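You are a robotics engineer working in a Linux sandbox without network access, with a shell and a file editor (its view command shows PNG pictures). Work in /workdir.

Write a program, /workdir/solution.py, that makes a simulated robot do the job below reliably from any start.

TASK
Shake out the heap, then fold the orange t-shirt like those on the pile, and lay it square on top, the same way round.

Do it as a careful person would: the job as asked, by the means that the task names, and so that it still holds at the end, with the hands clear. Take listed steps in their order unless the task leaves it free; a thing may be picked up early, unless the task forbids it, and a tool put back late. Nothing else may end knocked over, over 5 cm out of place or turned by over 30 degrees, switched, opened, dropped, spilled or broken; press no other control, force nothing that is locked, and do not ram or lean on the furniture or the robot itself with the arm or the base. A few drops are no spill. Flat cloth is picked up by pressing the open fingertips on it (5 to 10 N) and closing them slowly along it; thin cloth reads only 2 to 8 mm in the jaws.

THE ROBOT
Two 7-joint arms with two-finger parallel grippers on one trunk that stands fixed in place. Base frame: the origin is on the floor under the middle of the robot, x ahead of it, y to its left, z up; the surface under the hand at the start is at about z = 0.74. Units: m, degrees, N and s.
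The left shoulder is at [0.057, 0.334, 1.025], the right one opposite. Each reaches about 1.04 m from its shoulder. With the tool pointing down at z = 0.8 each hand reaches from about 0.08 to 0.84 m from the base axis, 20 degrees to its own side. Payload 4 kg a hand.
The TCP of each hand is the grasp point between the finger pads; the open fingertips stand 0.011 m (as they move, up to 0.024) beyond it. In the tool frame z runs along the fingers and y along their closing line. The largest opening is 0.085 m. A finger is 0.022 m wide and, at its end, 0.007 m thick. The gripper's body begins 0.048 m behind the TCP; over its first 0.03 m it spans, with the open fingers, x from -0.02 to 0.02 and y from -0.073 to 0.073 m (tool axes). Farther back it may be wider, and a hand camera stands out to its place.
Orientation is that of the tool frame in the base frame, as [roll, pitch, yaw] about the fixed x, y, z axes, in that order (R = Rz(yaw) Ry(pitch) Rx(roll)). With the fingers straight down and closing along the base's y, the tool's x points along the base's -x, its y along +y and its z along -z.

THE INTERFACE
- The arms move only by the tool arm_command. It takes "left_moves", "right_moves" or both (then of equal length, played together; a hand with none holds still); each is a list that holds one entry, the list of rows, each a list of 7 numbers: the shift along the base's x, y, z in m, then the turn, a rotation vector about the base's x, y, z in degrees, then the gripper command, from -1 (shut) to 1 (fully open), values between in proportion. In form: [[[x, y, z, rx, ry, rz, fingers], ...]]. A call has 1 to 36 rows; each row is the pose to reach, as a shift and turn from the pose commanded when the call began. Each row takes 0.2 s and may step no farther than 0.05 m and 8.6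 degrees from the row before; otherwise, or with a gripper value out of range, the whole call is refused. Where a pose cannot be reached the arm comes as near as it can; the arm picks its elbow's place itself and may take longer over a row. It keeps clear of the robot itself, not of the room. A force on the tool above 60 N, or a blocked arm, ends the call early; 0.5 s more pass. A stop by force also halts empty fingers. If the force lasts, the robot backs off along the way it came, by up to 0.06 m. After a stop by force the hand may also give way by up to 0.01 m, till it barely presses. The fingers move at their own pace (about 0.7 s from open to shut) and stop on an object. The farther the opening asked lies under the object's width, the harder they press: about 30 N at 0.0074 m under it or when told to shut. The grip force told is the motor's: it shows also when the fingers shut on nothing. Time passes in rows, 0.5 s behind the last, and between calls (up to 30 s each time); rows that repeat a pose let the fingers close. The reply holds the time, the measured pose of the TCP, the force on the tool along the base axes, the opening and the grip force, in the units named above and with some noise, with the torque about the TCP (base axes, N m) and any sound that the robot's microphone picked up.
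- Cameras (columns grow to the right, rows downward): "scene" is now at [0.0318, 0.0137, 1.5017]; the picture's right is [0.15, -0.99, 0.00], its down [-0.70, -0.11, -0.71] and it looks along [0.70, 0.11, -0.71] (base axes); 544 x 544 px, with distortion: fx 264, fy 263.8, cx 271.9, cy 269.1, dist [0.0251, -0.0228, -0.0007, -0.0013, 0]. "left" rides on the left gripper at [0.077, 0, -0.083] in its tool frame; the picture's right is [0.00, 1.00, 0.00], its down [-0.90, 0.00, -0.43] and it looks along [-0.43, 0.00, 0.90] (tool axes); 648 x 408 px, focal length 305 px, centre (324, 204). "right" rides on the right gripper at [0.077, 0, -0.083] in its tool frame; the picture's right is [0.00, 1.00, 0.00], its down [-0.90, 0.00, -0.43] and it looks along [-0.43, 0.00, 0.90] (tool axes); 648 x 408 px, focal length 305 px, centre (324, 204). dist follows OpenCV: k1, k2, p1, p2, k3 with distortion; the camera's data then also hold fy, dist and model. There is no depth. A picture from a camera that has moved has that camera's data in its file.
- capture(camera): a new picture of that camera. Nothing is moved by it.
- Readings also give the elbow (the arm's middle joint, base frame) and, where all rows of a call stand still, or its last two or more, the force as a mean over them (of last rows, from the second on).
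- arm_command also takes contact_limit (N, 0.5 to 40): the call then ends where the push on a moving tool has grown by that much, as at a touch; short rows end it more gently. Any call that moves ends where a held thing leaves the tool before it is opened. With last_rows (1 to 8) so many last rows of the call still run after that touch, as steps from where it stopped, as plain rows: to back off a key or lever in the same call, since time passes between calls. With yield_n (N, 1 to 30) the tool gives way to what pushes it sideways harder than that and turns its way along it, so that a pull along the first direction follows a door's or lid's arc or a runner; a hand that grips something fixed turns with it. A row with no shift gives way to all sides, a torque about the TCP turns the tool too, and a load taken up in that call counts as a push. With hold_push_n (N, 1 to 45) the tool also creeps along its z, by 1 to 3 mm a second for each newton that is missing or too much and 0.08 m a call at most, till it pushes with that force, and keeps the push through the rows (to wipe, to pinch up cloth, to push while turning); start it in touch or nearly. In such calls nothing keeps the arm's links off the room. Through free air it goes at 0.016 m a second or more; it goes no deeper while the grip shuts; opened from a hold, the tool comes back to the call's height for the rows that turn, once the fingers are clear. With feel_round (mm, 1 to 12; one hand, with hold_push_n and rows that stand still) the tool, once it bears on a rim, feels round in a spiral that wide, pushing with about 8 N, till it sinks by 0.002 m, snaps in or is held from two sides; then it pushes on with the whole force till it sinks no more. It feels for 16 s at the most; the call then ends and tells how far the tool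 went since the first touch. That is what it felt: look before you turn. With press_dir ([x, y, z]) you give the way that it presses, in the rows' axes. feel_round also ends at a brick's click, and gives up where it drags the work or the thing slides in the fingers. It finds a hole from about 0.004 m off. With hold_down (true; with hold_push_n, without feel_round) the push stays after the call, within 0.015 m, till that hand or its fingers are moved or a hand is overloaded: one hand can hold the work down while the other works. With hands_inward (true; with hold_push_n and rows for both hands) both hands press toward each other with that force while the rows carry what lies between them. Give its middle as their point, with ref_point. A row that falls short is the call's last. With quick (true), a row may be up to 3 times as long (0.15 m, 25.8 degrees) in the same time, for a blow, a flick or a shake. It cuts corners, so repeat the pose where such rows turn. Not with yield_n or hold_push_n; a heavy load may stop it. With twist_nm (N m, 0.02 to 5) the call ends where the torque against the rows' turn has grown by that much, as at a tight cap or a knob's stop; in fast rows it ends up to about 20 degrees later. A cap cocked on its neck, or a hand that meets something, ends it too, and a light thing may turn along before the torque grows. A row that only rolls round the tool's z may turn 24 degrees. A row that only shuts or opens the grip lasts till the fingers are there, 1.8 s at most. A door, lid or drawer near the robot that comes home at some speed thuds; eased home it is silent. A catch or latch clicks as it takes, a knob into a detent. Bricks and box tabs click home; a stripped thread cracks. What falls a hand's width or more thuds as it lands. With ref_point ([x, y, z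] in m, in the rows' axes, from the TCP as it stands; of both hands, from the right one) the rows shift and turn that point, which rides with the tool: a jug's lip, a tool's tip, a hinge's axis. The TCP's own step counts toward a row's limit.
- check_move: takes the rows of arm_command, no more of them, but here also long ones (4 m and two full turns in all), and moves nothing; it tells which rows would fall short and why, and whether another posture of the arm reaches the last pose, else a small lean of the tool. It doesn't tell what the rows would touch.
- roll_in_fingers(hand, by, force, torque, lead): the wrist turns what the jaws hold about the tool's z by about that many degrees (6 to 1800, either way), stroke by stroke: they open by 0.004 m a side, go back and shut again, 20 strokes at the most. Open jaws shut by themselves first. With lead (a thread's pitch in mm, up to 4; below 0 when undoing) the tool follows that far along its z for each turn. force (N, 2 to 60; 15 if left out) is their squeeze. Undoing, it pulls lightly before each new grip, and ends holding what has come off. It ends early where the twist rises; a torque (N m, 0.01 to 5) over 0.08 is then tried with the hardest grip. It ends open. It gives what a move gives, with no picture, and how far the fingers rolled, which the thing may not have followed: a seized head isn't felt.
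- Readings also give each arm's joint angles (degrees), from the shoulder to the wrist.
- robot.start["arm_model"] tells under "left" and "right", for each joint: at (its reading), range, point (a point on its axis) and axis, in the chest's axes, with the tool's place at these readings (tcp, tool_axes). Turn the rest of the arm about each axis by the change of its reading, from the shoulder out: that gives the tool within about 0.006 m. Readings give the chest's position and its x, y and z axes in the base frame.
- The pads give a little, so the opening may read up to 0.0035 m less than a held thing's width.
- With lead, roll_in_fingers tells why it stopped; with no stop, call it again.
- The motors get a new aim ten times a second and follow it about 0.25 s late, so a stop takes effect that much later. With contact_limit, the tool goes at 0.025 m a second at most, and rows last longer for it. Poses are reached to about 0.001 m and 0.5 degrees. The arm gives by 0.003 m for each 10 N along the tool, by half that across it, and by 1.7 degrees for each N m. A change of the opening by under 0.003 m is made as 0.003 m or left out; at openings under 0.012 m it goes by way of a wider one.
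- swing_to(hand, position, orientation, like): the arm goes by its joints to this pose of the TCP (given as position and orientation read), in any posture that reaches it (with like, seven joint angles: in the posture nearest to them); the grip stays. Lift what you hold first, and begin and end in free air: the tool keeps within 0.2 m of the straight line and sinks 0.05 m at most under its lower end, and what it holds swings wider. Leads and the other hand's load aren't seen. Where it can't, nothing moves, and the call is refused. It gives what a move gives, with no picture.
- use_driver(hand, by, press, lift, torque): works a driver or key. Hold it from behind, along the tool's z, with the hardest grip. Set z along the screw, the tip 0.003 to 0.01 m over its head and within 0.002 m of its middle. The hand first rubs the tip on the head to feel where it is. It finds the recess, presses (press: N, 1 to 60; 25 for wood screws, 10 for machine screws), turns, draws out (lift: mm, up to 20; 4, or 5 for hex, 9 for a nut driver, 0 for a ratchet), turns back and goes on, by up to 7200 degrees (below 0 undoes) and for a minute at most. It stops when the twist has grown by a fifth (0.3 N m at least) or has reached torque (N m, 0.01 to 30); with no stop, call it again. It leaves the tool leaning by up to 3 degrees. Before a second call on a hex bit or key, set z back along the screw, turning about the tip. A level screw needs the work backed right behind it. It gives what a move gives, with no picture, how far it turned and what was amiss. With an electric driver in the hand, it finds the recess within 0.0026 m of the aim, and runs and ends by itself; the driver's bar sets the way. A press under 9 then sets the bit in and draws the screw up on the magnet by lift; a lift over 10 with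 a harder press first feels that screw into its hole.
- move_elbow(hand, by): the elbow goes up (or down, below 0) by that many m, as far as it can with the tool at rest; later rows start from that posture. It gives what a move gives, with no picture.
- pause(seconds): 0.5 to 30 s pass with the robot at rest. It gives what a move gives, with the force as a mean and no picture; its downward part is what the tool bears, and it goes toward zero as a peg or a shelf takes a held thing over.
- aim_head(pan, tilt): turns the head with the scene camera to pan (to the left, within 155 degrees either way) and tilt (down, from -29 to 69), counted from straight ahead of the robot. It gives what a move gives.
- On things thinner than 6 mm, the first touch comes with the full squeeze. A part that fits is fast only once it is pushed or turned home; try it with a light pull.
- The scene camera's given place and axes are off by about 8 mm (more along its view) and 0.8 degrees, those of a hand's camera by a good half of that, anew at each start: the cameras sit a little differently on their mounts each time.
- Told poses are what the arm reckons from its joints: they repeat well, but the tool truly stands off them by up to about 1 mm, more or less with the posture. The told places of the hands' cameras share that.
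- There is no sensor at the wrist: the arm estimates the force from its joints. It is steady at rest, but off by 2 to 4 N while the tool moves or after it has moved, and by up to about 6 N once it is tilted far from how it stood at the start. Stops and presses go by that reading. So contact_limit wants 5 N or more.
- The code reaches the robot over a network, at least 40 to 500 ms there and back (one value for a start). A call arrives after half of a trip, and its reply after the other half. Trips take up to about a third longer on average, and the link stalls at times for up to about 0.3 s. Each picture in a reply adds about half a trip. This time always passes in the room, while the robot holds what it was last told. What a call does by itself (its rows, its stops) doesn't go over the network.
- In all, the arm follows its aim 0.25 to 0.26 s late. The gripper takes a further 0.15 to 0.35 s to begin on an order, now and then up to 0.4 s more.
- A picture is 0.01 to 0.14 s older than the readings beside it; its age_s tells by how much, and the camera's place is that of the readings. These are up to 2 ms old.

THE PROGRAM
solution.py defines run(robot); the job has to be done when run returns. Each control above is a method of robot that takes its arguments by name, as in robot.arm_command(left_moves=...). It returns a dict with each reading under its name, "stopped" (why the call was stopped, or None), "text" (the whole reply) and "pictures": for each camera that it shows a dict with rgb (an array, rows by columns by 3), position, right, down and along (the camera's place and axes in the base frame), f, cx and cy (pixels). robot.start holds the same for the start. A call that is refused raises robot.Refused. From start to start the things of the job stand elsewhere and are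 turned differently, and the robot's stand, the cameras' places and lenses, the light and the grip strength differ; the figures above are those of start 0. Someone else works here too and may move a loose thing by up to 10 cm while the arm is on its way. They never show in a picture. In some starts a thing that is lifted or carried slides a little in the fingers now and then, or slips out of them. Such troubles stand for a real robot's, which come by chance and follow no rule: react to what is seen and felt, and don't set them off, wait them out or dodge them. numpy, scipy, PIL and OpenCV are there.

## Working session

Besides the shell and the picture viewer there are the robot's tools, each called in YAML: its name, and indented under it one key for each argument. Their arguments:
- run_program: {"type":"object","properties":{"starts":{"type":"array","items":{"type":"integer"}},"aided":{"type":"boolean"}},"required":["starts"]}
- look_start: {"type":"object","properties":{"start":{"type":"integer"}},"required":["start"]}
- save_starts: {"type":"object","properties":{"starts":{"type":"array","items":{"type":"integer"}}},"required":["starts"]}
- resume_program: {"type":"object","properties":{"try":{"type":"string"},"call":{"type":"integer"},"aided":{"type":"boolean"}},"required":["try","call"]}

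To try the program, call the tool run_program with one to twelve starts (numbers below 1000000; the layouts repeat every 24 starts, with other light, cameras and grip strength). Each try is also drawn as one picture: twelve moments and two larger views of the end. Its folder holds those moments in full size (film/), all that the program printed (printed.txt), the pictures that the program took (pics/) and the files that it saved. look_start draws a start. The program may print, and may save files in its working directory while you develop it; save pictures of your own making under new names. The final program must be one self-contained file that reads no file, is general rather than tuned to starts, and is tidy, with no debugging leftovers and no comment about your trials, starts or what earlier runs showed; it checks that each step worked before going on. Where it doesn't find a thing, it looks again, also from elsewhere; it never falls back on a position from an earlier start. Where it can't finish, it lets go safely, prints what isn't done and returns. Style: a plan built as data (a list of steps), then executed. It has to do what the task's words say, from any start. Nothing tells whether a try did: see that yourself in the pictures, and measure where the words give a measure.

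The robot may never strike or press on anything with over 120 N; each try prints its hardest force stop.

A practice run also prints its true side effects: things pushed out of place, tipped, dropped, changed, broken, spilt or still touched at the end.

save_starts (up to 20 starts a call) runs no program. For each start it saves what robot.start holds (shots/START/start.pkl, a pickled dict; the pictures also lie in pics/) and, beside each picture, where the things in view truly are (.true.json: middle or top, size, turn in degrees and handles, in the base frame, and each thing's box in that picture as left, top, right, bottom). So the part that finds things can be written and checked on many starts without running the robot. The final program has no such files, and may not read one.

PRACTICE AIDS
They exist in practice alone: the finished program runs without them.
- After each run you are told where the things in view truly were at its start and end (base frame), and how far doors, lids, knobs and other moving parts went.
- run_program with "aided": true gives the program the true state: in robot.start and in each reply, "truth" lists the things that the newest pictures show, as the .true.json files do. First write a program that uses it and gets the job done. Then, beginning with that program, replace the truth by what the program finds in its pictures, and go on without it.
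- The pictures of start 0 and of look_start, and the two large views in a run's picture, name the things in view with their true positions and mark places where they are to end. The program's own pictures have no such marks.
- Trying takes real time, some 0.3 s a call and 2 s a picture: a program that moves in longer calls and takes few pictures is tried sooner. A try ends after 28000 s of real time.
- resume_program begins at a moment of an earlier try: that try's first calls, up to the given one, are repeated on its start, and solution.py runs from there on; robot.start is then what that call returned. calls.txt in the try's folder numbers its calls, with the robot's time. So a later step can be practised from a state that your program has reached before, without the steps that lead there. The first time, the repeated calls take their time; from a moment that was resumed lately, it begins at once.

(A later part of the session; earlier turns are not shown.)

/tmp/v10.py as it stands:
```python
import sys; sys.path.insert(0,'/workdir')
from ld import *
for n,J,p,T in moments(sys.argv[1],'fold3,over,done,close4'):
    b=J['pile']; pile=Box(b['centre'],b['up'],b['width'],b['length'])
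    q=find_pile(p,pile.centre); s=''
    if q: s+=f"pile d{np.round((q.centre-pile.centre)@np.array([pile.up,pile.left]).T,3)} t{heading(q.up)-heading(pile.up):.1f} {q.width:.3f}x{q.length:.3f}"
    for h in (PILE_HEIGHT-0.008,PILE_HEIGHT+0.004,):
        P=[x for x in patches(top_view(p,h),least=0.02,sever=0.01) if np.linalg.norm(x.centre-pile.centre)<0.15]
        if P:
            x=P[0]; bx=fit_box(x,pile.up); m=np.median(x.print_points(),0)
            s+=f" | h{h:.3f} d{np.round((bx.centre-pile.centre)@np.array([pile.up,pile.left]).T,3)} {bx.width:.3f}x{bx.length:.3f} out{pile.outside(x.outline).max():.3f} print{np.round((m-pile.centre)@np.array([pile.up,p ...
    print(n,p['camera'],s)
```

run_program:
  starts: [0,2,4,5,8,13,14,16,18,20,21,22]
  aided: true

```text
start 0: the program ran to its end; ended at 320 s after 130 calls; force stops 0; side effects: none; picture: runs/018_start0/film.png
truly, at the start (base frame, m): orange t-shirt middle [0.6, 0.022, 0.772], its own corners (two of the hem, then the upper outer ends) [[0.638, -0.027, 0.742], [0.6, 0.039, 0.741], [0.622, 0.132, 0.747], [0.67, 0.05, 0.753]], the middle of its top edge [0.625, 0.141, 0.744], 19% lying open; folded orange t-shirt middle [0.508, 0.322, 0.771], turned -79.0 degrees; folded orange t-shirt middle [0.519, 0.335, 0.75], turned -81.0 degrees
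truly, at the end (base frame, m): orange t-shirt middle [0.501, 0.312, 0.795], its own corners (two of the hem, then the upper outer ends) [[0.54, 0.446, 0.76], [0.595, 0.242, 0.792], [0.531, 0.348, 0.794], [0.563, 0.289, 0.806]], the middle of its top edge [0.63, 0.313, 0.783], 32% lying open; folded orange t-shirt middle [0.508, 0.322, 0.771], turned -79.0 degrees; folded orange t-shirt middle [0.519, 0.335, 0.75], turned -81.0 degrees; blue case middle [0.445, -0.615, 0.755], turned -90.0 degrees; green towel middle [0.726, -0.498, 0.758], its own corners [[0.631, -0.483, 0.741], [0.651, -0.561, 0.741], [0.822, -0.48, 0.741], [0.708, -0.357, 0.744]], 31% lying open; spare battery middle [0.6, -0.671, 0.769], turned -78.0 degrees; smoke stopper middle [0.685, -0.667, 0.763], turned -86.0 degrees; propeller tool middle [0.6, -0.743, 0.765], turned -102.0 degrees; action camera middle [0.685, -0.737, 0.761], turned -94.0 degrees; white basket middle [0.82, 0.32, 0.77], turned -90.0 degrees
truly, parts that move: light switch rocker turns from -7 (shut) to 7 (open) degrees: 7 at the start, 7 to 7 on the way, 7 at the end

start 2: the program ran to its end; ended at 340 s after 128 calls; force stops 0; side effects: none; picture: runs/018_start2/film.png
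truly, at the start (base frame, m): orange t-shirt middle [0.573, -0.111, 0.772], its own corners (two of the hem, then the upper outer ends) [[0.595, -0.169, 0.742], [0.579, -0.094, 0.741], [0.628, -0.013, 0.747], [0.649, -0.105, 0.753]], the middle of its top edge [0.633, -0.005, 0.744], 19% lying open; folded orange t-shirt middle [0.465, 0.232, 0.771], turned -101.0 degrees; folded orange t-shirt middle [0.474, 0.228, 0.75], turned -104.0 degrees; green towel middle [0.676, -0.598, 0.758], its own corners [[0.581, -0.583, 0.741], [0.6, -0.661, 0.741], [0.771, -0.581, 0.741], [0.657, -0.457, 0.744]], 31% lying open
truly, at the end (base frame, m): orange t-shirt middle [0.394, -0.225, 0.745], its own corners (two of the hem, then the upper outer ends) [[0.309, -0.048, 0.774], [0.464, -0.006, 0.742], [0.635, -0.335, 0.751], [0.406, -0.362, 0.75]], the middle of its top edge [0.373, -0.437, 0.742], 72% lying open; green towel middle [0.676, -0.598, 0.758], its own corners [[0.581, -0.583, 0.741], [0.6, -0.661, 0.741], [0.771, -0.581, 0.741], [0.657, -0.457, 0.744]], 31% lying open; folded orange t-shirt middle [0.465, 0.232, 0.771], turned -101.0 degrees; folded orange t-shirt middle [0.474, 0.228, 0.75], turned -104.0 degrees; spare battery middle [0.55, -0.771, 0.769], turned -78.0 degrees; blue case middle [0.395, -0.715, 0.755], turned -90.0 degrees; smoke stopper middle [0.635, -0.767, 0.763], turned -86.0 degrees; propeller tool middle [0.55, -0.843, 0.765], turned -102.0 degrees; action camera middle [0.635, -0.837, 0.761], turned -94.0 degrees; white basket middle [0.77, 0.22, 0.77], turned -90.0 degrees
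truly, parts that move: light switch rocker turns from -7 (shut) to 7 (open) degrees: 7 at the start, 7 to 7 on the way, 7 at the end

start 4: the program ran to its end; ended at 324 s after 129 calls; force stops 0; side effects: none; picture: runs/018_start4/film.png
truly, at the start (base frame, m): orange t-shirt middle [0.485, -0.121, 0.772], its own corners (two of the hem, then the upper outer ends) [[0.51, -0.177, 0.742], [0.49, -0.104, 0.741], [0.535, -0.02, 0.747], [0.56, -0.112, 0.753]], the middle of its top edge [0.54, -0.012, 0.744], 19% lying open; folded orange t-shirt middle [0.433, 0.251, 0.771], turned -87.0 degrees; folded orange t-shirt middle [0.443, 0.257, 0.75], turned -90.0 degrees; white basket middle [0.72, 0.22, 0.77], turned -90.0 degrees
truly, at the end (base frame, m): orange t-shirt middle [0.413, -0.206, 0.746], its own corners (two of the hem, then the upper outer ends) [[0.287, 0.03, 0.745], [0.501, 0.015, 0.742], [0.654, -0.26, 0.745], [0.327, -0.368, 0.75]], the middle of its top edge [0.426, -0.411, 0.744], 81% lying open; green towel middle [0.626, -0.598, 0.758], its own corners [[0.532, -0.583, 0.741], [0.551, -0.661, 0.741], [0.722, -0.58, 0.741], [0.608, -0.457, 0.744]], 31% lying open; folded orange t-shirt middle [0.433, 0.251, 0.771], turned -87.0 degrees; folded orange t-shirt middle [0.443, 0.257, 0.75], turned -90.0 degrees; spare battery middle [0.5, -0.771, 0.769], turned -78.0 degrees; smoke stopper middle [0.585, -0.767, 0.763], turned -86.0 degrees; blue case middle [0.345, -0.715, 0.755], turned -90.0 degrees; white basket middle [0.72, 0.22, 0.77], turned -90.0 degrees; propeller tool middle [0.5, -0.843, 0.765], turned -102.0 degrees; action camera middle [0.585, -0.837, 0.761], turned -94.0 degrees
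truly, parts that move: light switch rocker turns from -7 (shut) to 7 (open) degrees: 7 at the start, 7 to 7 on the way, 7 at the end; door lever turns from 0 (shut) to 40 (open) degrees: -0 at the start, -0 to -0 on the way, -0 at the end

start 5: the program ran to its end; ended at 326 s after 135 calls; force stops 0; side effects: none; picture: runs/018_start5/film.png
truly, at the start (base frame, m): orange t-shirt middle [0.417, 0.017, 0.772], its own corners (two of the hem, then the upper outer ends) [[0.47, -0.015, 0.742], [0.411, 0.033, 0.741], [0.398, 0.127, 0.747], [0.472, 0.068, 0.753]], the middle of its top edge [0.397, 0.137, 0.744], 18% lying open; folded orange t-shirt middle [0.413, 0.347, 0.771], turned -90.0 degrees; folded orange t-shirt middle [0.422, 0.35, 0.75], turned -92.0 degrees; white basket middle [0.72, 0.32, 0.77], turned -90.0 degrees; green towel middle [0.626, -0.498, 0.758], its own corners [[0.532, -0.483, 0.741], [0.551, -0.561, 0.741], [0.722, -0.48, 0.741], [0.608, -0.357, 0.744]], 31% lying open; light switch rocker middle [0.885, 0.35, 1.193], turned to 7.0 degrees (shut -7.0, open 7.0)
truly, at the end (base frame, m): orange t-shirt middle [0.411, -0.107, 0.745], its own corners (two of the hem, then the upper outer ends) [[0.531, 0.153, 0.742], [0.244, 0.124, 0.75], [0.354, -0.263, 0.75], [0.658, -0.218, 0.741]], the middle of its top edge [0.392, -0.324, 0.744], 82% lying open; folded orange t-shirt middle [0.413, 0.347, 0.771], turned -90.0 degrees; green towel middle [0.626, -0.498, 0.758], its own corners [[0.532, -0.483, 0.741], [0.551, -0.561, 0.741], [0.722, -0.48, 0.741], [0.608, -0.357, 0.744]], 31% lying open; folded orange t-shirt middle [0.422, 0.35, 0.75], turned -92.0 degrees; spare battery middle [0.5,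 -0.671, 0.769], turned -78.0 degrees; smoke stopper middle [0.585, -0.667, 0.763], turned -86.0 degrees; white basket middle [0.72, 0.32, 0.77], turned -90.0 degrees; blue case middle [0.345, -0.615, 0.755], turned -90.0 degrees; propeller tool middle [0.5, -0.743, 0.765], turned -102.0 degrees; action camera middle [0.585, -0.737, 0.761], turned -94.0 degrees; light switch rocker middle [0.885, 0.35, 1.193], turned to 7.0 degrees (shut -7.0, open 7.0)
truly, parts that move: light switch rocker turns from -7 (shut) to 7 (open) degrees: 7 at the start, 7 to 7 on the way, 7 at the end

start 8: the program ran to its end; ended at 319 s after 142 calls; force stops 0; side effects: none; picture: runs/018_start8/film.png
truly, at the start (base frame, m): orange t-shirt middle [0.513, 0.078, 0.772], its own corners (two of the hem, then the upper outer ends) [[0.539, 0.022, 0.742], [0.518, 0.094, 0.741], [0.561, 0.179, 0.747], [0.588, 0.088, 0.753]], the middle of its top edge [0.565, 0.188, 0.744], 19% lying open; folded orange t-shirt middle [0.523, 0.379, 0.771], turned -76.0 degrees; folded orange t-shirt middle [0.534, 0.392, 0.75], turned -78.0 degrees
truly, at the end (base frame, m): orange t-shirt middle [0.51, 0.372, 0.795], its own corners (two of the hem, then the upper outer ends) [[0.584, 0.456, 0.786], [0.594, 0.286, 0.783], [0.532, 0.401, 0.799], [0.573, 0.356, 0.799]], the middle of its top edge [0.632, 0.4, 0.783], 30% lying open; blue case middle [0.445, -0.565, 0.755], turned -90.0 degrees; spare battery middle [0.6, -0.621, 0.769], turned -78.0 degrees; green towel middle [0.726, -0.448, 0.758], its own corners [[0.632, -0.433, 0.741], [0.651, -0.511, 0.741], [0.822, -0.43, 0.741], [0.708, -0.307, 0.744]], 31% lying open; smoke stopper middle [0.685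, -0.617, 0.763], turned -86.0 degrees; propeller tool middle [0.6, -0.693, 0.765], turned -102.0 degrees; action camera middle [0.685, -0.687, 0.761], turned -94.0 degrees; white basket middle [0.82, 0.37, 0.77], turned -90.0 degrees
truly, parts that move: light switch rocker turns from -7 (shut) to 7 (open) degrees: 7 at the start, 7 to 7 on the way, 7 at the end

start 13: the program ran to its end; ended at 327 s after 135 calls; force stops 0; side effects: none; picture: runs/018_start13/film.png
truly, at the start (base frame, m): orange t-shirt middle [0.571, -0.15, 0.772], its own corners (two of the hem, then the upper outer ends) [[0.617, -0.191, 0.742], [0.569, -0.132, 0.741], [0.575, -0.037, 0.747], [0.635, -0.11, 0.753]], the middle of its top edge [0.576, -0.028, 0.744], 19% lying open; folded orange t-shirt middle [0.514, 0.192, 0.771], turned -96.0 degrees; folded orange t-shirt middle [0.523, 0.19, 0.75], turned -99.0 degrees
truly, at the end (base frame, m): orange t-shirt middle [0.508, -0.256, 0.747], its own corners (two of the hem, then the upper outer ends) [[0.718, -0.438, 0.743], [0.735, -0.098, 0.743], [0.383, -0.002, 0.749], [0.373, -0.494, 0.751]], the middle of its top edge [0.513, -0.253, 0.746], 69% lying open; blue case middle [0.495, -0.765, 0.755], turned -90.0 degrees; folded orange t-shirt middle [0.514, 0.192, 0.771], turned -96.0 degrees; folded orange t-shirt middle [0.523, 0.19, 0.75], turned -99.0 degrees; spare battery middle [0.65, -0.821, 0.769], turned -78.0 degrees; green towel middle [0.776, -0.648, 0.758], its own corners [[0.682, -0.633, 0.741], [0.701, -0.711, 0.741], [0.872, -0.63, 0.741], [0.758, -0.507, 0.744]], 31% lying open; smoke stopper middle [0.735, -0.817, 0.763], turned -86.0 degrees; propeller tool middle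 [0.65, -0.893, 0.765], turned -102.0 degrees
truly, parts that move: light switch rocker turns from -7 (shut) to 7 (open) degrees: 7 at the start, 7 to 7 on the way, 7 at the end

start 14: the program ran to its end; ended at 315 s after 124 calls; force stops 0; side effects: none; picture: runs/018_start14/film.png
truly, at the start (base frame, m): orange t-shirt middle [0.596, -0.09, 0.772], its own corners (two of the hem, then the upper outer ends) [[0.634, -0.139, 0.742], [0.597, -0.073, 0.741], [0.621, 0.019, 0.747], [0.667, -0.064, 0.753]], the middle of its top edge [0.624, 0.028, 0.744], 19% lying open; folded orange t-shirt middle [0.48, 0.217, 0.771], turned -89.0 degrees; folded orange t-shirt middle [0.489, 0.222, 0.75], turned -91.0 degrees
truly, at the end (base frame, m): orange t-shirt middle [0.467, -0.22, 0.749], its own corners (two of the hem, then the upper outer ends) [[0.335, 0.029, 0.751], [0.581, -0.162, 0.749], [0.304, -0.447, 0.761], [0.669, -0.116, 0.741]], the middle of its top edge [0.547, -0.37, 0.742], 54% lying open; folded orange t-shirt middle [0.48, 0.217, 0.771], turned -89.0 degrees; green towel middle [0.726, -0.598, 0.758], its own corners [[0.632, -0.583, 0.741], [0.651, -0.661, 0.741], [0.822, -0.58, 0.741], [0.708, -0.457, 0.744]], 31% lying open; folded orange t-shirt middle [0.489, 0.222, 0.75], turned -91.0 degrees; blue case middle [0.445, -0.715, 0.755], turned -90.0 degrees; spare battery middle [0.6, -0.771, 0.769], turned -78.0 degrees; smoke stopper middle [0.685, -0.767, 0.763], turned -86.0 degrees; propeller tool middle [0.6, -0.843, 0.765], turned -102.0 degrees; action camera middle [0.685, -0.837, 0.761], turned -94.0 degrees
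truly, parts that move: light switch rocker turns from -7 (shut) to 7 (open) degrees: 7 at the start, 7 to 7 on the way, 7 at the end

start 16: the program ran to its end; ended at 312 s after 130 calls; force stops 0; side effects: none; picture: runs/018_start16/film.png
truly, at the start (base frame, m): orange t-shirt middle [0.546, -0.152, 0.772], its own corners (two of the hem, then the upper outer ends) [[0.578, -0.204, 0.742], [0.549, -0.135, 0.741], [0.581, -0.045, 0.747], [0.619, -0.132, 0.753]], the middle of its top edge [0.585, -0.036, 0.744], 19% lying open; folded orange t-shirt middle [0.48, 0.157, 0.771], turned -86.0 degrees; folded orange t-shirt middle [0.491, 0.164, 0.75], turned -89.0 degrees; white basket middle [0.77, 0.17, 0.77], turned -90.0 degrees
truly, at the end (base frame, m): orange t-shirt middle [0.472, 0.153, 0.793], its own corners (two of the hem, then the upper outer ends) [[0.573, 0.241, 0.788], [0.582, 0.101, 0.784], [0.536, 0.198, 0.787], [0.525, 0.109, 0.803]], the middle of its top edge [0.598, 0.156, 0.783], 28% lying open; green towel middle [0.676, -0.648, 0.758], its own corners [[0.582, -0.633, 0.741], [0.601, -0.711, 0.741], [0.772, -0.63, 0.741], [0.658, -0.507, 0.744]], 31% lying open; spare battery middle [0.55, -0.821, 0.769], turned -78.0 degrees; blue case middle [0.395, -0.765, 0.755], turned -90.0 degrees; smoke stopper middle [0.635, -0.817, 0.763], turned -86.0 degrees; folded orange t-shirt middle [0.48, 0.157, 0.771], turned -86.0 degrees; folded orange t-shirt middle [0.491, 0.164, 0.75], turned -89.0 degrees; propeller tool middle [0.55, -0.893, 0.765], turned -102.0 degrees; action camera middle [0.635, -0.887, 0.761], turned -94.0 degrees
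truly, parts that move: light switch rocker turns from -7 (shut) to 7 (open) degrees: 7 at the start, 7 to 7 on the way, 7 at the end

start 18: the program ran to its end; ended at 314 s after 118 calls; force stops 2, the hardest at 60 N; side effects: none; picture: runs/018_start18/film.png
truly, at the start (base frame, m): orange t-shirt middle [0.51, 0.0, 0.772], its own corners (two of the hem, then the upper outer ends) [[0.555, -0.042, 0.742], [0.509, 0.018, 0.741], [0.517, 0.112, 0.747], [0.576, 0.038, 0.753]], the middle of its top edge [0.518, 0.122, 0.744], 19% lying open; folded orange t-shirt middle [0.461, 0.267, 0.771], turned -94.0 degrees; folded orange t-shirt middle [0.47, 0.267, 0.75], turned -96.0 degrees
truly, at the end (base frame, m): orange t-shirt middle [0.45, -0.144, 0.746], its own corners (two of the hem, then the upper outer ends) [[0.303, -0.378, 0.744], [0.565, -0.379, 0.742], [0.684, -0.093, 0.748], [0.374, 0.009, 0.755]], the middle of its top edge [0.466, 0.052, 0.742], 82% lying open; folded orange t-shirt middle [0.461, 0.268, 0.771], turned -94.0 degrees; green towel middle [0.676, -0.548, 0.758], its own corners [[0.582, -0.533, 0.741], [0.601, -0.611, 0.741], [0.772, -0.53, 0.741], [0.658, -0.407, 0.744]], 31% lying open; folded orange t-shirt middle [0.47, 0.267, 0.75], turned -96.0 degrees; spare battery middle [0.55, -0.721, 0.769], turned -78.0 degrees; blue case middle [0.395, -0.665, 0.755], turned -90.0 degrees; smoke stopper middle [0.635, -0.717, 0.763], turned -86.0 degrees; propeller tool middle [0.55, -0.793, 0.765], turned -102.0 degrees; action camera middle [0.635, -0.787, 0.761], turned -94.0 degrees; white basket middle [0.77, 0.27, 0.77], turned -90.0 degrees
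truly, parts that move: light switch rocker turns from -7 (shut) to 7 (open) degrees: 7 at the start, 7 to 7 on the way, 7 at the end

start 20: the program ran to its end; ended at 268 s after 106 calls; force stops 0; side effects: none; picture: runs/018_start20/film.png
truly, at the start (base frame, m): orange t-shirt middle [0.619, -0.069, 0.772], its own corners (two of the hem, then the upper outer ends) [[0.666, -0.109, 0.742], [0.616, -0.052, 0.741], [0.62, 0.043, 0.747], [0.682, -0.028, 0.753]], the middle of its top edge [0.62, 0.052, 0.744], 19% lying open; folded orange t-shirt middle [0.493, 0.257, 0.771], turned -87.0 degrees; folded orange t-shirt middle [0.503, 0.263, 0.75], turned -89.0 degrees
truly, at the end (base frame, m): orange t-shirt middle [0.472, 0.257, 0.794], its own corners (two of the hem, then the upper outer ends) [[0.56, 0.344, 0.785], [0.575, 0.185, 0.785], [0.501, 0.288, 0.79], [0.535, 0.247, 0.789]], the middle of its top edge [0.602, 0.255, 0.783], 29% lying open; folded orange t-shirt middle [0.493, 0.257, 0.771], turned -87.0 degrees; folded orange t-shirt middle [0.503, 0.263, 0.75], turned -89.0 degrees; blue case middle [0.445, -0.665, 0.755], turned -90.0 degrees; green towel middle [0.726, -0.548, 0.758], its own corners [[0.632, -0.533, 0.741], [0.651, -0.611, 0.741], [0.822, -0.53, 0.741], [0.708, -0.407, 0.744]], 31% lying open; spare battery middle [0.6, -0.721, 0.769], turned -78.0 degrees; smoke stopper middle [0.685, -0.717, 0.763], turned -86.0 degrees; propeller tool middle [0.6, -0.793, 0.765], turned -102.0 degrees; action camera middle [0.685, -0.787, 0.761], turned -94.0 degrees
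truly, parts that move: light switch rocker turns from -7 (shut) to 7 (open) degrees: 7 at the start, 7 to 7 on the way, 7 at the end

start 21: the program ran to its end; ended at 233 s after 105 calls; force stops 0; side effects: none; picture: runs/018_start21/film.png
truly, at the start (base frame, m): orange t-shirt middle [0.614, -0.018, 0.772], its own corners (two of the hem, then the upper outer ends) [[0.662, -0.056, 0.742], [0.61, -0.001, 0.741], [0.609, 0.094, 0.747], [0.675, 0.026, 0.753]], the middle of its top edge [0.609, 0.104, 0.744], 19% lying open; folded orange t-shirt middle [0.566, 0.328, 0.771], turned -84.0 degrees; folded orange t-shirt middle [0.578, 0.337, 0.75], turned -86.0 degrees
truly, at the end (base frame, m): orange t-shirt middle [0.552, 0.322, 0.795], its own corners (two of the hem, then the upper outer ends) [[0.625, 0.411, 0.788], [0.654, 0.261, 0.784], [0.574, 0.357, 0.791], [0.625, 0.302, 0.808]], the middle of its top edge [0.683, 0.304, 0.783], 29% lying open; folded orange t-shirt middle [0.566, 0.328, 0.771], turned -84.0 degrees; folded orange t-shirt middle [0.578, 0.337, 0.75], turned -86.0 degrees; blue case middle [0.495, -0.615, 0.755], turned -90.0 degrees; spare battery middle [0.65, -0.671, 0.769], turned -78.0 degrees; green towel middle [0.776, -0.498, 0.758], its own corners [[0.681, -0.483, 0.741], [0.7, -0.561, 0.741], [0.871, -0.481, 0.741], [0.757, -0.357, 0.744]], 31% lying open; smoke stopper middle [0.735, -0.667, 0.763], turned -86.0 degrees; propeller tool middle [0.65, -0.743, 0.765], turned -102.0 degrees
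truly, parts that move: light switch rocker turns from -7 (shut) to 7 (open) degrees: 7 at the start, 7 to 7 on the way, 7 at the end

start 22: the program ran to its end; ended at 236 s after 106 calls; force stops 0; side effects: none; picture: runs/018_start22/film.png
truly, at the start (base frame, m): orange t-shirt middle [0.613, -0.07, 0.772], its own corners (two of the hem, then the upper outer ends) [[0.667, -0.1, 0.742], [0.607, -0.054, 0.741], [0.591, 0.04, 0.747], [0.667, -0.017, 0.753]], the middle of its top edge [0.589, 0.049, 0.744], 19% lying open; folded orange t-shirt middle [0.546, 0.26, 0.771], turned -93.0 degrees; folded orange t-shirt middle [0.555, 0.261, 0.75], turned -96.0 degrees
truly, at the end (base frame, m): orange t-shirt middle [0.527, 0.262, 0.796], its own corners (two of the hem, then the upper outer ends) [[0.616, 0.376, 0.792], [0.629, 0.214, 0.789], [0.581, 0.309, 0.792], [0.551, 0.224, 0.814]], the middle of its top edge [0.644, 0.237, 0.783], 27% lying open; folded orange t-shirt middle [0.546, 0.26, 0.771], turned -93.0 degrees; folded orange t-shirt middle [0.555, 0.261, 0.75], turned -96.0 degrees; blue case middle [0.495, -0.665, 0.755], turned -90.0 degrees; spare battery middle [0.65, -0.721, 0.769], turned -78.0 degrees; green towel middle [0.776, -0.548, 0.758], its own corners [[0.681, -0.533, 0.741], [0.7, -0.611, 0.741], [0.871, -0.531, 0.741], [0.757, -0.407, 0.744]], 31% lying open; smoke stopper middle [0.735, -0.717, 0.763], turned -86.0 degrees; propeller tool middle [0.65, -0.793, 0.765], turned -102.0 degrees
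truly, parts that move: light switch rocker turns from -7 (shut) to 7 (open) degrees: 7 at the start, 7 to 7 on the way, 7 at the end
```

```bash
cd /workdir; cat lg.py; cat vw.py; python lg.py '018_*'
```

```text
import sys,glob,re
for d in sorted(glob.glob('/workdir/runs/'+sys.argv[1]),key=lambda d:int(re.search(r'start(\d+)',d).group(1))):
    out=[]
    for l in open(d+'/log.txt'):
        l=l.rstrip(); m=re.match(r'\[ *\d+s clk ([\d.]+)\] (.*?) l:',l)
        if m:
            t=m.group(2)
            if t.startswith('=='): out.append(f"{t.split()[2]}@{float(m.group(1)):.0f}{t.split()[1]}")
            elif t.startswith('SETBACK'): out.append('!!'+t[8:70])
            elif t.startswith('stretch'): out.append('s'+t[8:]+('*' if 'stopped' in l else ''))
            elif t.startswith('end'): out.append(f'END@{m.group(1)}')
        elif l.startswith('layout'): w=l.split(); out.append(f"[{float(w[1]):.0f}° a{float(w[2]):.3f}{'' if w[3]=='None' else ' P'}]")
        elif l.startswith('tips'): out.append(('hem' if l.split()[1]=='0' else 'side')+l.split()[-1][1:4])
        elif l.startswith(('   seam','   length')): out.append(re.sub(r'\s+',' ',l.strip()))
        elif l.startswith(('OUT','Trace')) or 'Error' in l: out.append(l)
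    print(d.split('/')[-1],' '.join(out[2:]))
"""vw.py run_glob tags [mode] [cols]: tiles of the scene pictures at tagged moments; tag:r = raw crop"""
import sys,re,glob,pickle,os; sys.path.insert(0,'/workdir')
from tl import *
for f in 'a_motion b_vision'.split(): exec(open(f'/workdir/src/{f}.py').read())
runs=[d for g in sys.argv[1].split(',') for d in sorted(glob.glob('/workdir/runs/'+g),key=lambda d:int(re.search(r'start(\d+)',d).group(1)))]
tags=sys.argv[2].split(','); cols=int(sys.argv[3]); res=float(sys.argv[4]) if len(sys.argv)>4 else 0.002
ims=[]
for d in runs:
    J=pickle.load(open(d+'/job.pkl','rb')); L=open(d+'/log.txt').read().split('\n'); files=sorted(glob.glob(d+'/pics/*_scene.png'))
    for i,l in enumerate(L):
        m=re.search(r'\] #(\d+) pic(\d+) (\w+)',l)
        if not m: continue
        for t in tags:
            if t.split(':')[0]!=m.group(3): continue
            allp=sorted(f for f in glob.glob(d+'/pics/*.png') if not os.path.basename(f).startswith('000'))
            f=allp[int(m.group(2))-1+(not glob.glob(d+'/pics/000*'))]; p=load(f); cam=f[:-4].split('_')[-1]; p=remounted(p,J['mounts'][cam])
            T=eval(L[i+1][6:]) if L[i+1].startswith('    T') else {}
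            if t.endswith(':r'):
                c=project(p,T.get('centre',T.get('neck',[0.55,J['middle'],0.9]))) if 0 else project(p,np.mean(T['own_corners'],0) if T else [0.55,J['middle'],0.95])
                x,y=np.clip(np.int32(c)-110,0,544-220); im=cv2.resize(p['rgb'][y:y+220,x:x+220],None,fx=0.0027/res,fy=0.0027/res,interpolation=cv2.INTER_CUBIC)
            else:
                if t.endswith(':p'): c=J['pile']['centre']; xr=(c[0]-.2,c[0]+.2); yr=(c[1]-.2,c[1]+.2); z=0.79; r=res*0.4/0.6
                else: xr=(J["near"]-0.06,J["near"]+0.54); yr=(J['middle']-.33,J['middle']+.33); z=0.745; r=res
                im=ortho(p,z,xr,yr,r)
                for k,q in enumerate(T.get('own_corners',[])+([T['neck']] if T else [])):
                    cv2.circle(im,(int((yr[1]-q[1])/r),int((xr[1]-q[0])/r)),3,[(0,255,0),(0,255,0),(0,120,255),(0,120,255),(255,255,255)][k],-1)
            ims.append(lab(im,f"{d.split('start')[1]} {m.group(3)} #{m.group(1)} {T.get('lies_open','')}"))
save('/workdir/view/a.png',tile(ims,cols))
018_start0 shake_out@68#32 s0.434* open_out@122#50 [84° a0.091] side.36 s0.410 [84° a0.140 P] seam 0.0039 0.4574 0.1803 0.1980 0.0997 side.35 s0.408* [168° a0.132] hem.31 s0.332 [-6° a0.167 P] seam 0.0041 0.4514 0.1701 0.1818 0.1350 fold_first_side@217#87 s0.433 fold_second_side@251#99 fold_in_half@267#106 stack@289#115 inspect@315#126 END@319.6
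018_start2 shake_out@71#32 s0.437* open_out@125#50 [90° a0.100] side.37 s0.411 [84° a0.153 P] seam 0.0055 0.4862 0.1412 0.1757 0.1304 side.36 !!#68 the cloth slipped out of the fingers pick_up@178#68 shake_out@178#68 s0.460 open_out@234#88 [-48° a0.106 P] seam 0.0050 0.3972 0.2572 0.1964 0.1197 side.48 [180° a0.134] hem.31 s0.327 [0° a0.157 P] seam 0.0059 0.4348 0.1683 0.1666 0.1312 fold_first_side@300#112 s0.399 fold_second_side@335#124 !!#125 the first side is not folded as it should be open_out@340#128 OUT OF TIME
018_start4 shake_out@71#33 s0.457 open_out@123#51 [84° a0.076] side.33 s0.409 [84° a0.136 P] seam 0.0030 0.4515 0.1604 0.1835 0.0981 side.38 s0.436* [168° a0.131] hem.31 s0.331 [-6° a0.163 P] seam 0.0008 0.4569 0.1630 0.1731 0.1316 fold_first_side@220#88 s0.439 fold_second_side@250#99 !!#100 the first side is not folded as it should be open_out@254#103 [-102° a0.138] side.34 s0.412 [-90° a0.147] side.33 s0.412 [-90° a0.146] OUT OF TIME
018_start5 shake_out@65#32 s0.458 open_out@114#50 [78° a0.066] side.34 s0.409 [96° a0.127] hem.31 s0.329 [0° a0.137] side.35 s0.357* [-102° a0.133 P] side.34 s0.410 [-72° a0.140] side.43 s0.459 [-174° a0.154] hem.32 s0.329 [-18° a0.172] side.42 [-84° a0.157 P] seam 0.0118 0.4803 0.1912 0.1680 0.1545 OUT OF TIME
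018_start8 shake_out@64#32 s0.301* open_out@113#50 [150° a0.054] retrail@113#0 s0.460 [42° a0.099] side.47 [-174° a0.121] hem.30 s0.329 [0° a0.161 P] seam 0.0044 0.4500 0.1802 0.1710 0.1347 fold_first_side@222#99 s0.413 fold_second_side@251#110 fold_in_half@267#117 stack@288#126 inspect@315#138 END@318.7
018_start13 shake_out@63#32 s0.459 open_out@111#50 [120° a0.101] side.32 s0.360* [96° a0.147] side.38 s0.410* [-174° a0.112] hem.28 s0.273* [0° a0.146] side.36 s0.395* [-66° a0.135 P] retrail@241#0 s0.462 [-42° a0.099] side.47 [180° a0.122] OUT OF TIME
018_start14 shake_out@68#32 s0.410* open_out@122#50 [78° a0.083] side.36 s0.412 [102° a0.128] hem.32 s0.331 [-6° a0.124] side.35 s0.381* [-90° a0.125 P] side.30 s0.412 [-78° a0.161] retrail@256#0 s0.462 [-48° a0.098] OUT OF TIME
018_start16 shake_out@65#32 s0.459 open_out@116#50 [102° a0.124] hem.28 s0.325 [0° a0.126 P] seam 0.0109 0.4342 0.1971 0.1877 0.1397 side.37 s0.406 [-84° a0.158] side.39 s0.409 [-84° a0.164 P] seam 0.0069 0.4870 0.1634 0.1601 0.1470 fold_first_side@213#87 s0.441 fold_second_side@245#99 fold_in_half@262#106 stack@283#115 inspect@307#126 END@312.1
018_start18 shake_out@75#32 s0.443* open_out@130#50 [90° a0.095] side.35 s0.411 [84° a0.146 P] seam 0.0051 0.4533 0.1745 0.1817 0.1158 fold_first_side@166#63 !!#64 the left hand fell short open_out@185#69 [84° a0.146 P] seam 0.0033 0.4514 0.1757 0.1838 0.1157 fold_first_side@185#70 !!#71 stopped in row 14 (right hand): the force on the tool pass open_out@203#76 [84° a0.146 P] seam 0.0051 0.4534 0.1748 0.1818 0.1179 fold_first_side@203#77 !!#78 the left hand fell short open_out@221#83 [84° a0.146 P] seam 0.0032 0.4514 0.1757 0.1838 0.1157 fold_first_side@221#84 !!#85 the left hand fell short open_out@240#90 [84° a0.146 P] seam 0.0053 0.4533 0.1735 0.1817 0.1157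 fold_first_side@240#91 !!#92 the left hand fell short open_out@259#97 [84° a0.146 P] seam 0.0032 0.4521 0.1717 0.1838 0.1164 fold_first_side@259#98 !!#99 the left hand fell short open_out@277#104 [84° a0.146 P] seam 0.0053 0.4534 0.1737 0.1818 0.1178 fold_first_side@277#105 !!#106 stopped in row 14 (right hand): the force on the tool pas open_out@296#111 [84° a0.146 P] seam 0.0033 0.4517 0.1777 0.1838 0.1160 fold_first_side@296#112 !!#113 the left hand fell short open_out@314#118 OUT OF TIME
018_start20 shake_out@72#32 s0.440* open_out@127#51 [102° a0.113] hem.25 s0.308* [-6° a0.162 P] seam 0.0040 0.4557 0.1978 0.1858 0.1412 fold_first_side@163#64 s0.438 fold_second_side@195#75 fold_in_half@214#82 stack@237#91 inspect@264#102 END@268.3
018_start21 shake_out@62#32 s0.459 open_out@111#50 [108° a0.135] hem.30 s0.328 [0° a0.162 P] seam 0.0016 0.4610 0.1760 0.1780 0.1250 fold_first_side@142#63 s0.434 fold_second_side@170#74 fold_in_half@186#81 stack@207#90 inspect@230#101 END@232.9
018_start22 shake_out@62#33 s0.458 open_out@108#51 [102° a0.121] hem.29 s0.329 [-6° a0.161 P] seam 0.0000 0.4590 0.1947 0.1940 0.1410 fold_first_side@141#64 s0.445 fold_second_side@170#75 fold_in_half@186#82 stack@206#91 inspect@231#102 END@235.5
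```

```bash
cd /workdir; python vw.py '018_start0,018_start8,018_start16,018_start20,018_start21,018_start22' close4:p 3 0.0012; cp view/a.png view/b.png; python vw.py '018_start0,018_start8,018_start16,018_start20,018_start21,018_start22' fold1,fold2,fold3 6 0.0022; python /tmp/v10.py '018_*' | grep -v fold3
```

```text
018.0#116 scene pile d[0. 0.] t0.0 0.200x0.235 | h0.033 d[0. 0.] 0.200x0.235 out0.006 print[-0.022  0.007] | h0.045 d[-0.009 -0.004] 0.196x0.230 out0.013 print[-0.031  0.005]
018.0#122 scene pile d[0. 0.] t-0.0 0.200x0.235 | h0.033 d[0. 0.] 0.200x0.235 out0.006 print[-0.022  0.007] | h0.045 d[-0.009 -0.004] 0.196x0.231 out0.013 print[-0.033  0.005]
018.0#127 scene pile d[0.011 0.002] t-185.5 0.218x0.257 | h0.033 d[0.011 0.002] 0.218x0.257 out0.047 print[ 0.035 -0.012] | h0.045 d[ 0.001 -0.002] 0.213x0.252 out0.041 print[ 0.026 -0.017]
018.0#129 left pile d[ 0.    -0.005] t86.7 0.256x0.231 | h0.033 d[ 0.    -0.005] 0.231x0.256 out0.046 print[-0.009 -0.023] | h0.045 d[ 0.002 -0.005] 0.224x0.248 out0.042 print[-0.007 -0.022]
018.8#127 scene pile d[0. 0.] t0.0 0.197x0.229 | h0.033 d[0. 0.] 0.197x0.229 out0.007 print[-0.02   0.007] | h0.045 d[-0.009 -0.004] 0.193x0.225 out0.012 print[-0.03   0.003]
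018.8#133 scene pile d[ 0. -0.] t-0.0 0.197x0.229 | h0.033 d[ 0. -0.] 0.197x0.229 out0.007 print[-0.022  0.008] | h0.045 d[-0.009 -0.004] 0.193x0.225 out0.012 print[-0.032  0.004]
018.8#139 scene pile d[0.008 0.007] t-180.3 0.218x0.249 | h0.033 d[0.008 0.007] 0.218x0.249 out0.032 print[0.032 0.021] | h0.045 d[-0.001  0.003] 0.214x0.245 out0.021 print[0.021 0.016]
018.8#141 left pile d[-0.    -0.001] t-0.4 0.225x0.253 | h0.033 d[-0.    -0.001] 0.225x0.253 out0.024 print[-0.009  0.011] | h0.045 d[ 0.001 -0.001] 0.218x0.245 out0.020 print[-0.007  0.01 ]
018.16#116 scene pile d[0. 0.] t0.0 0.203x0.233 | h0.033 d[0. 0.] 0.203x0.233 out0.005 print[-0.024  0.006] | h0.045 d[-0.008 -0.003] 0.199x0.229 out0.011 print[-0.031  0.005]
018.16#122 scene pile d[-0. -0.] t-0.1 0.203x0.233
018.16#127 scene pile d[0.01  0.003] t-0.1 0.213x0.254 | h0.033 d[0.01  0.003] 0.213x0.254 out0.027 print[0.011 0.001] | h0.045 d[ 0.002 -0.   ] 0.210x0.249 out0.017 print[ 0.003 -0.001]
018.16#129 left pile d[-0.    -0.008] t2.6 0.221x0.260 | h0.033 d[-0.    -0.008] 0.221x0.260 out0.024 print[-0.027 -0.009] | h0.045 d[ 0.001 -0.007] 0.214x0.252 out0.022 print[-0.025 -0.01 ]
018.20#92 scene pile d[0. 0.] t0.0 0.200x0.228 | h0.033 d[0. 0.] 0.200x0.228 out0.007 print[-0.025  0.008] | h0.045 d[-0.008 -0.004] 0.196x0.224 out0.011 print[-0.031  0.002]
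018.20#98 scene pile d[-0.  0.] t0.1 0.200x0.227 | h0.033 d[-0.  0.] 0.200x0.227 out0.007 print[-0.023  0.008] | h0.045 d[-0.008 -0.004] 0.196x0.223 out0.010 print[-0.031  0.002]
018.20#103 scene pile d[0.003 0.011] t0.3 0.225x0.244 | h0.033 d[0.003 0.011] 0.225x0.244 out0.028 print[-0.001  0.009] | h0.045 d[-0.005  0.007] 0.221x0.240 out0.022 print[-0.009  0.003]
018.20#105 left pile d[-0.007  0.005] t0.6 0.226x0.254 | h0.033 d[-0.007  0.005] 0.226x0.254 out0.025 print[-0.031  0.   ] | h0.045 d[-0.006  0.005] 0.219x0.246 out0.021 print[-0.029  0.   ]
018.21#91 scene pile d[0. 0.] t0.0 0.199x0.231 | h0.033 d[0. 0.] 0.199x0.231 out0.007 print[-0.023  0.008] | h0.045 d[-0.01  -0.004] 0.195x0.228 out0.013 print[-0.032  0.003]
018.21#97 scene pile d[-0. -0.] t0.4 0.199x0.232 | h0.033 d[-0. -0.] 0.199x0.232 out0.007 print[-0.023  0.008] | h0.045 d[-0.01  -0.004] 0.196x0.228 out0.013 print[-0.032  0.003]
018.21#102 scene pile d[0.009 0.005] t87.9 0.257x0.215 | h0.033 d[0.009 0.005] 0.215x0.257 out0.032 print[ 0.022 -0.006] | h0.045 d[-0.001  0.   ] 0.211x0.253 out0.019 print[ 0.013 -0.011]
018.21#104 left pile d[-0.004 -0.003] t-0.5 0.218x0.258 | h0.033 d[-0.004 -0.003] 0.218x0.258 out0.022 print[-0.02  -0.018] | h0.045 d[-0.002 -0.003] 0.211x0.250 out0.018 print[-0.018 -0.019]
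018.22#92 scene pile d[0. 0.] t0.0 0.200x0.230 | h0.033 d[ 0. -0.] 0.200x0.230 out0.005 print[-0.024  0.008] | h0.045 d[-0.008 -0.005] 0.196x0.226 out0.011 print[-0.031  0.003]
018.22#98 scene pile d[ 0. -0.] t0.1 0.200x0.230 | h0.033 d[ 0. -0.] 0.200x0.230 out0.007 print[-0.024  0.009] | h0.045 d[-0.008 -0.005] 0.196x0.226 out0.011 print[-0.032  0.005]
018.22#103 scene pile d[0.003 0.009] t92.1 0.241x0.216 | h0.033 d[0.003 0.009] 0.216x0.241 out0.032 print[0.015 0.002] | h0.045 d[-0.005  0.004] 0.213x0.237 out0.025 print[ 0.005 -0.003]
018.22#105 left pile d[-0.005  0.004] t-1.1 0.213x0.252 | h0.033 d[-0.005  0.004] 0.213x0.252 out0.030 print[-0.028 -0.015] | h0.045 d[-0.004  0.004] 0.207x0.244 out0.026 print[-0.026 -0.015]
```

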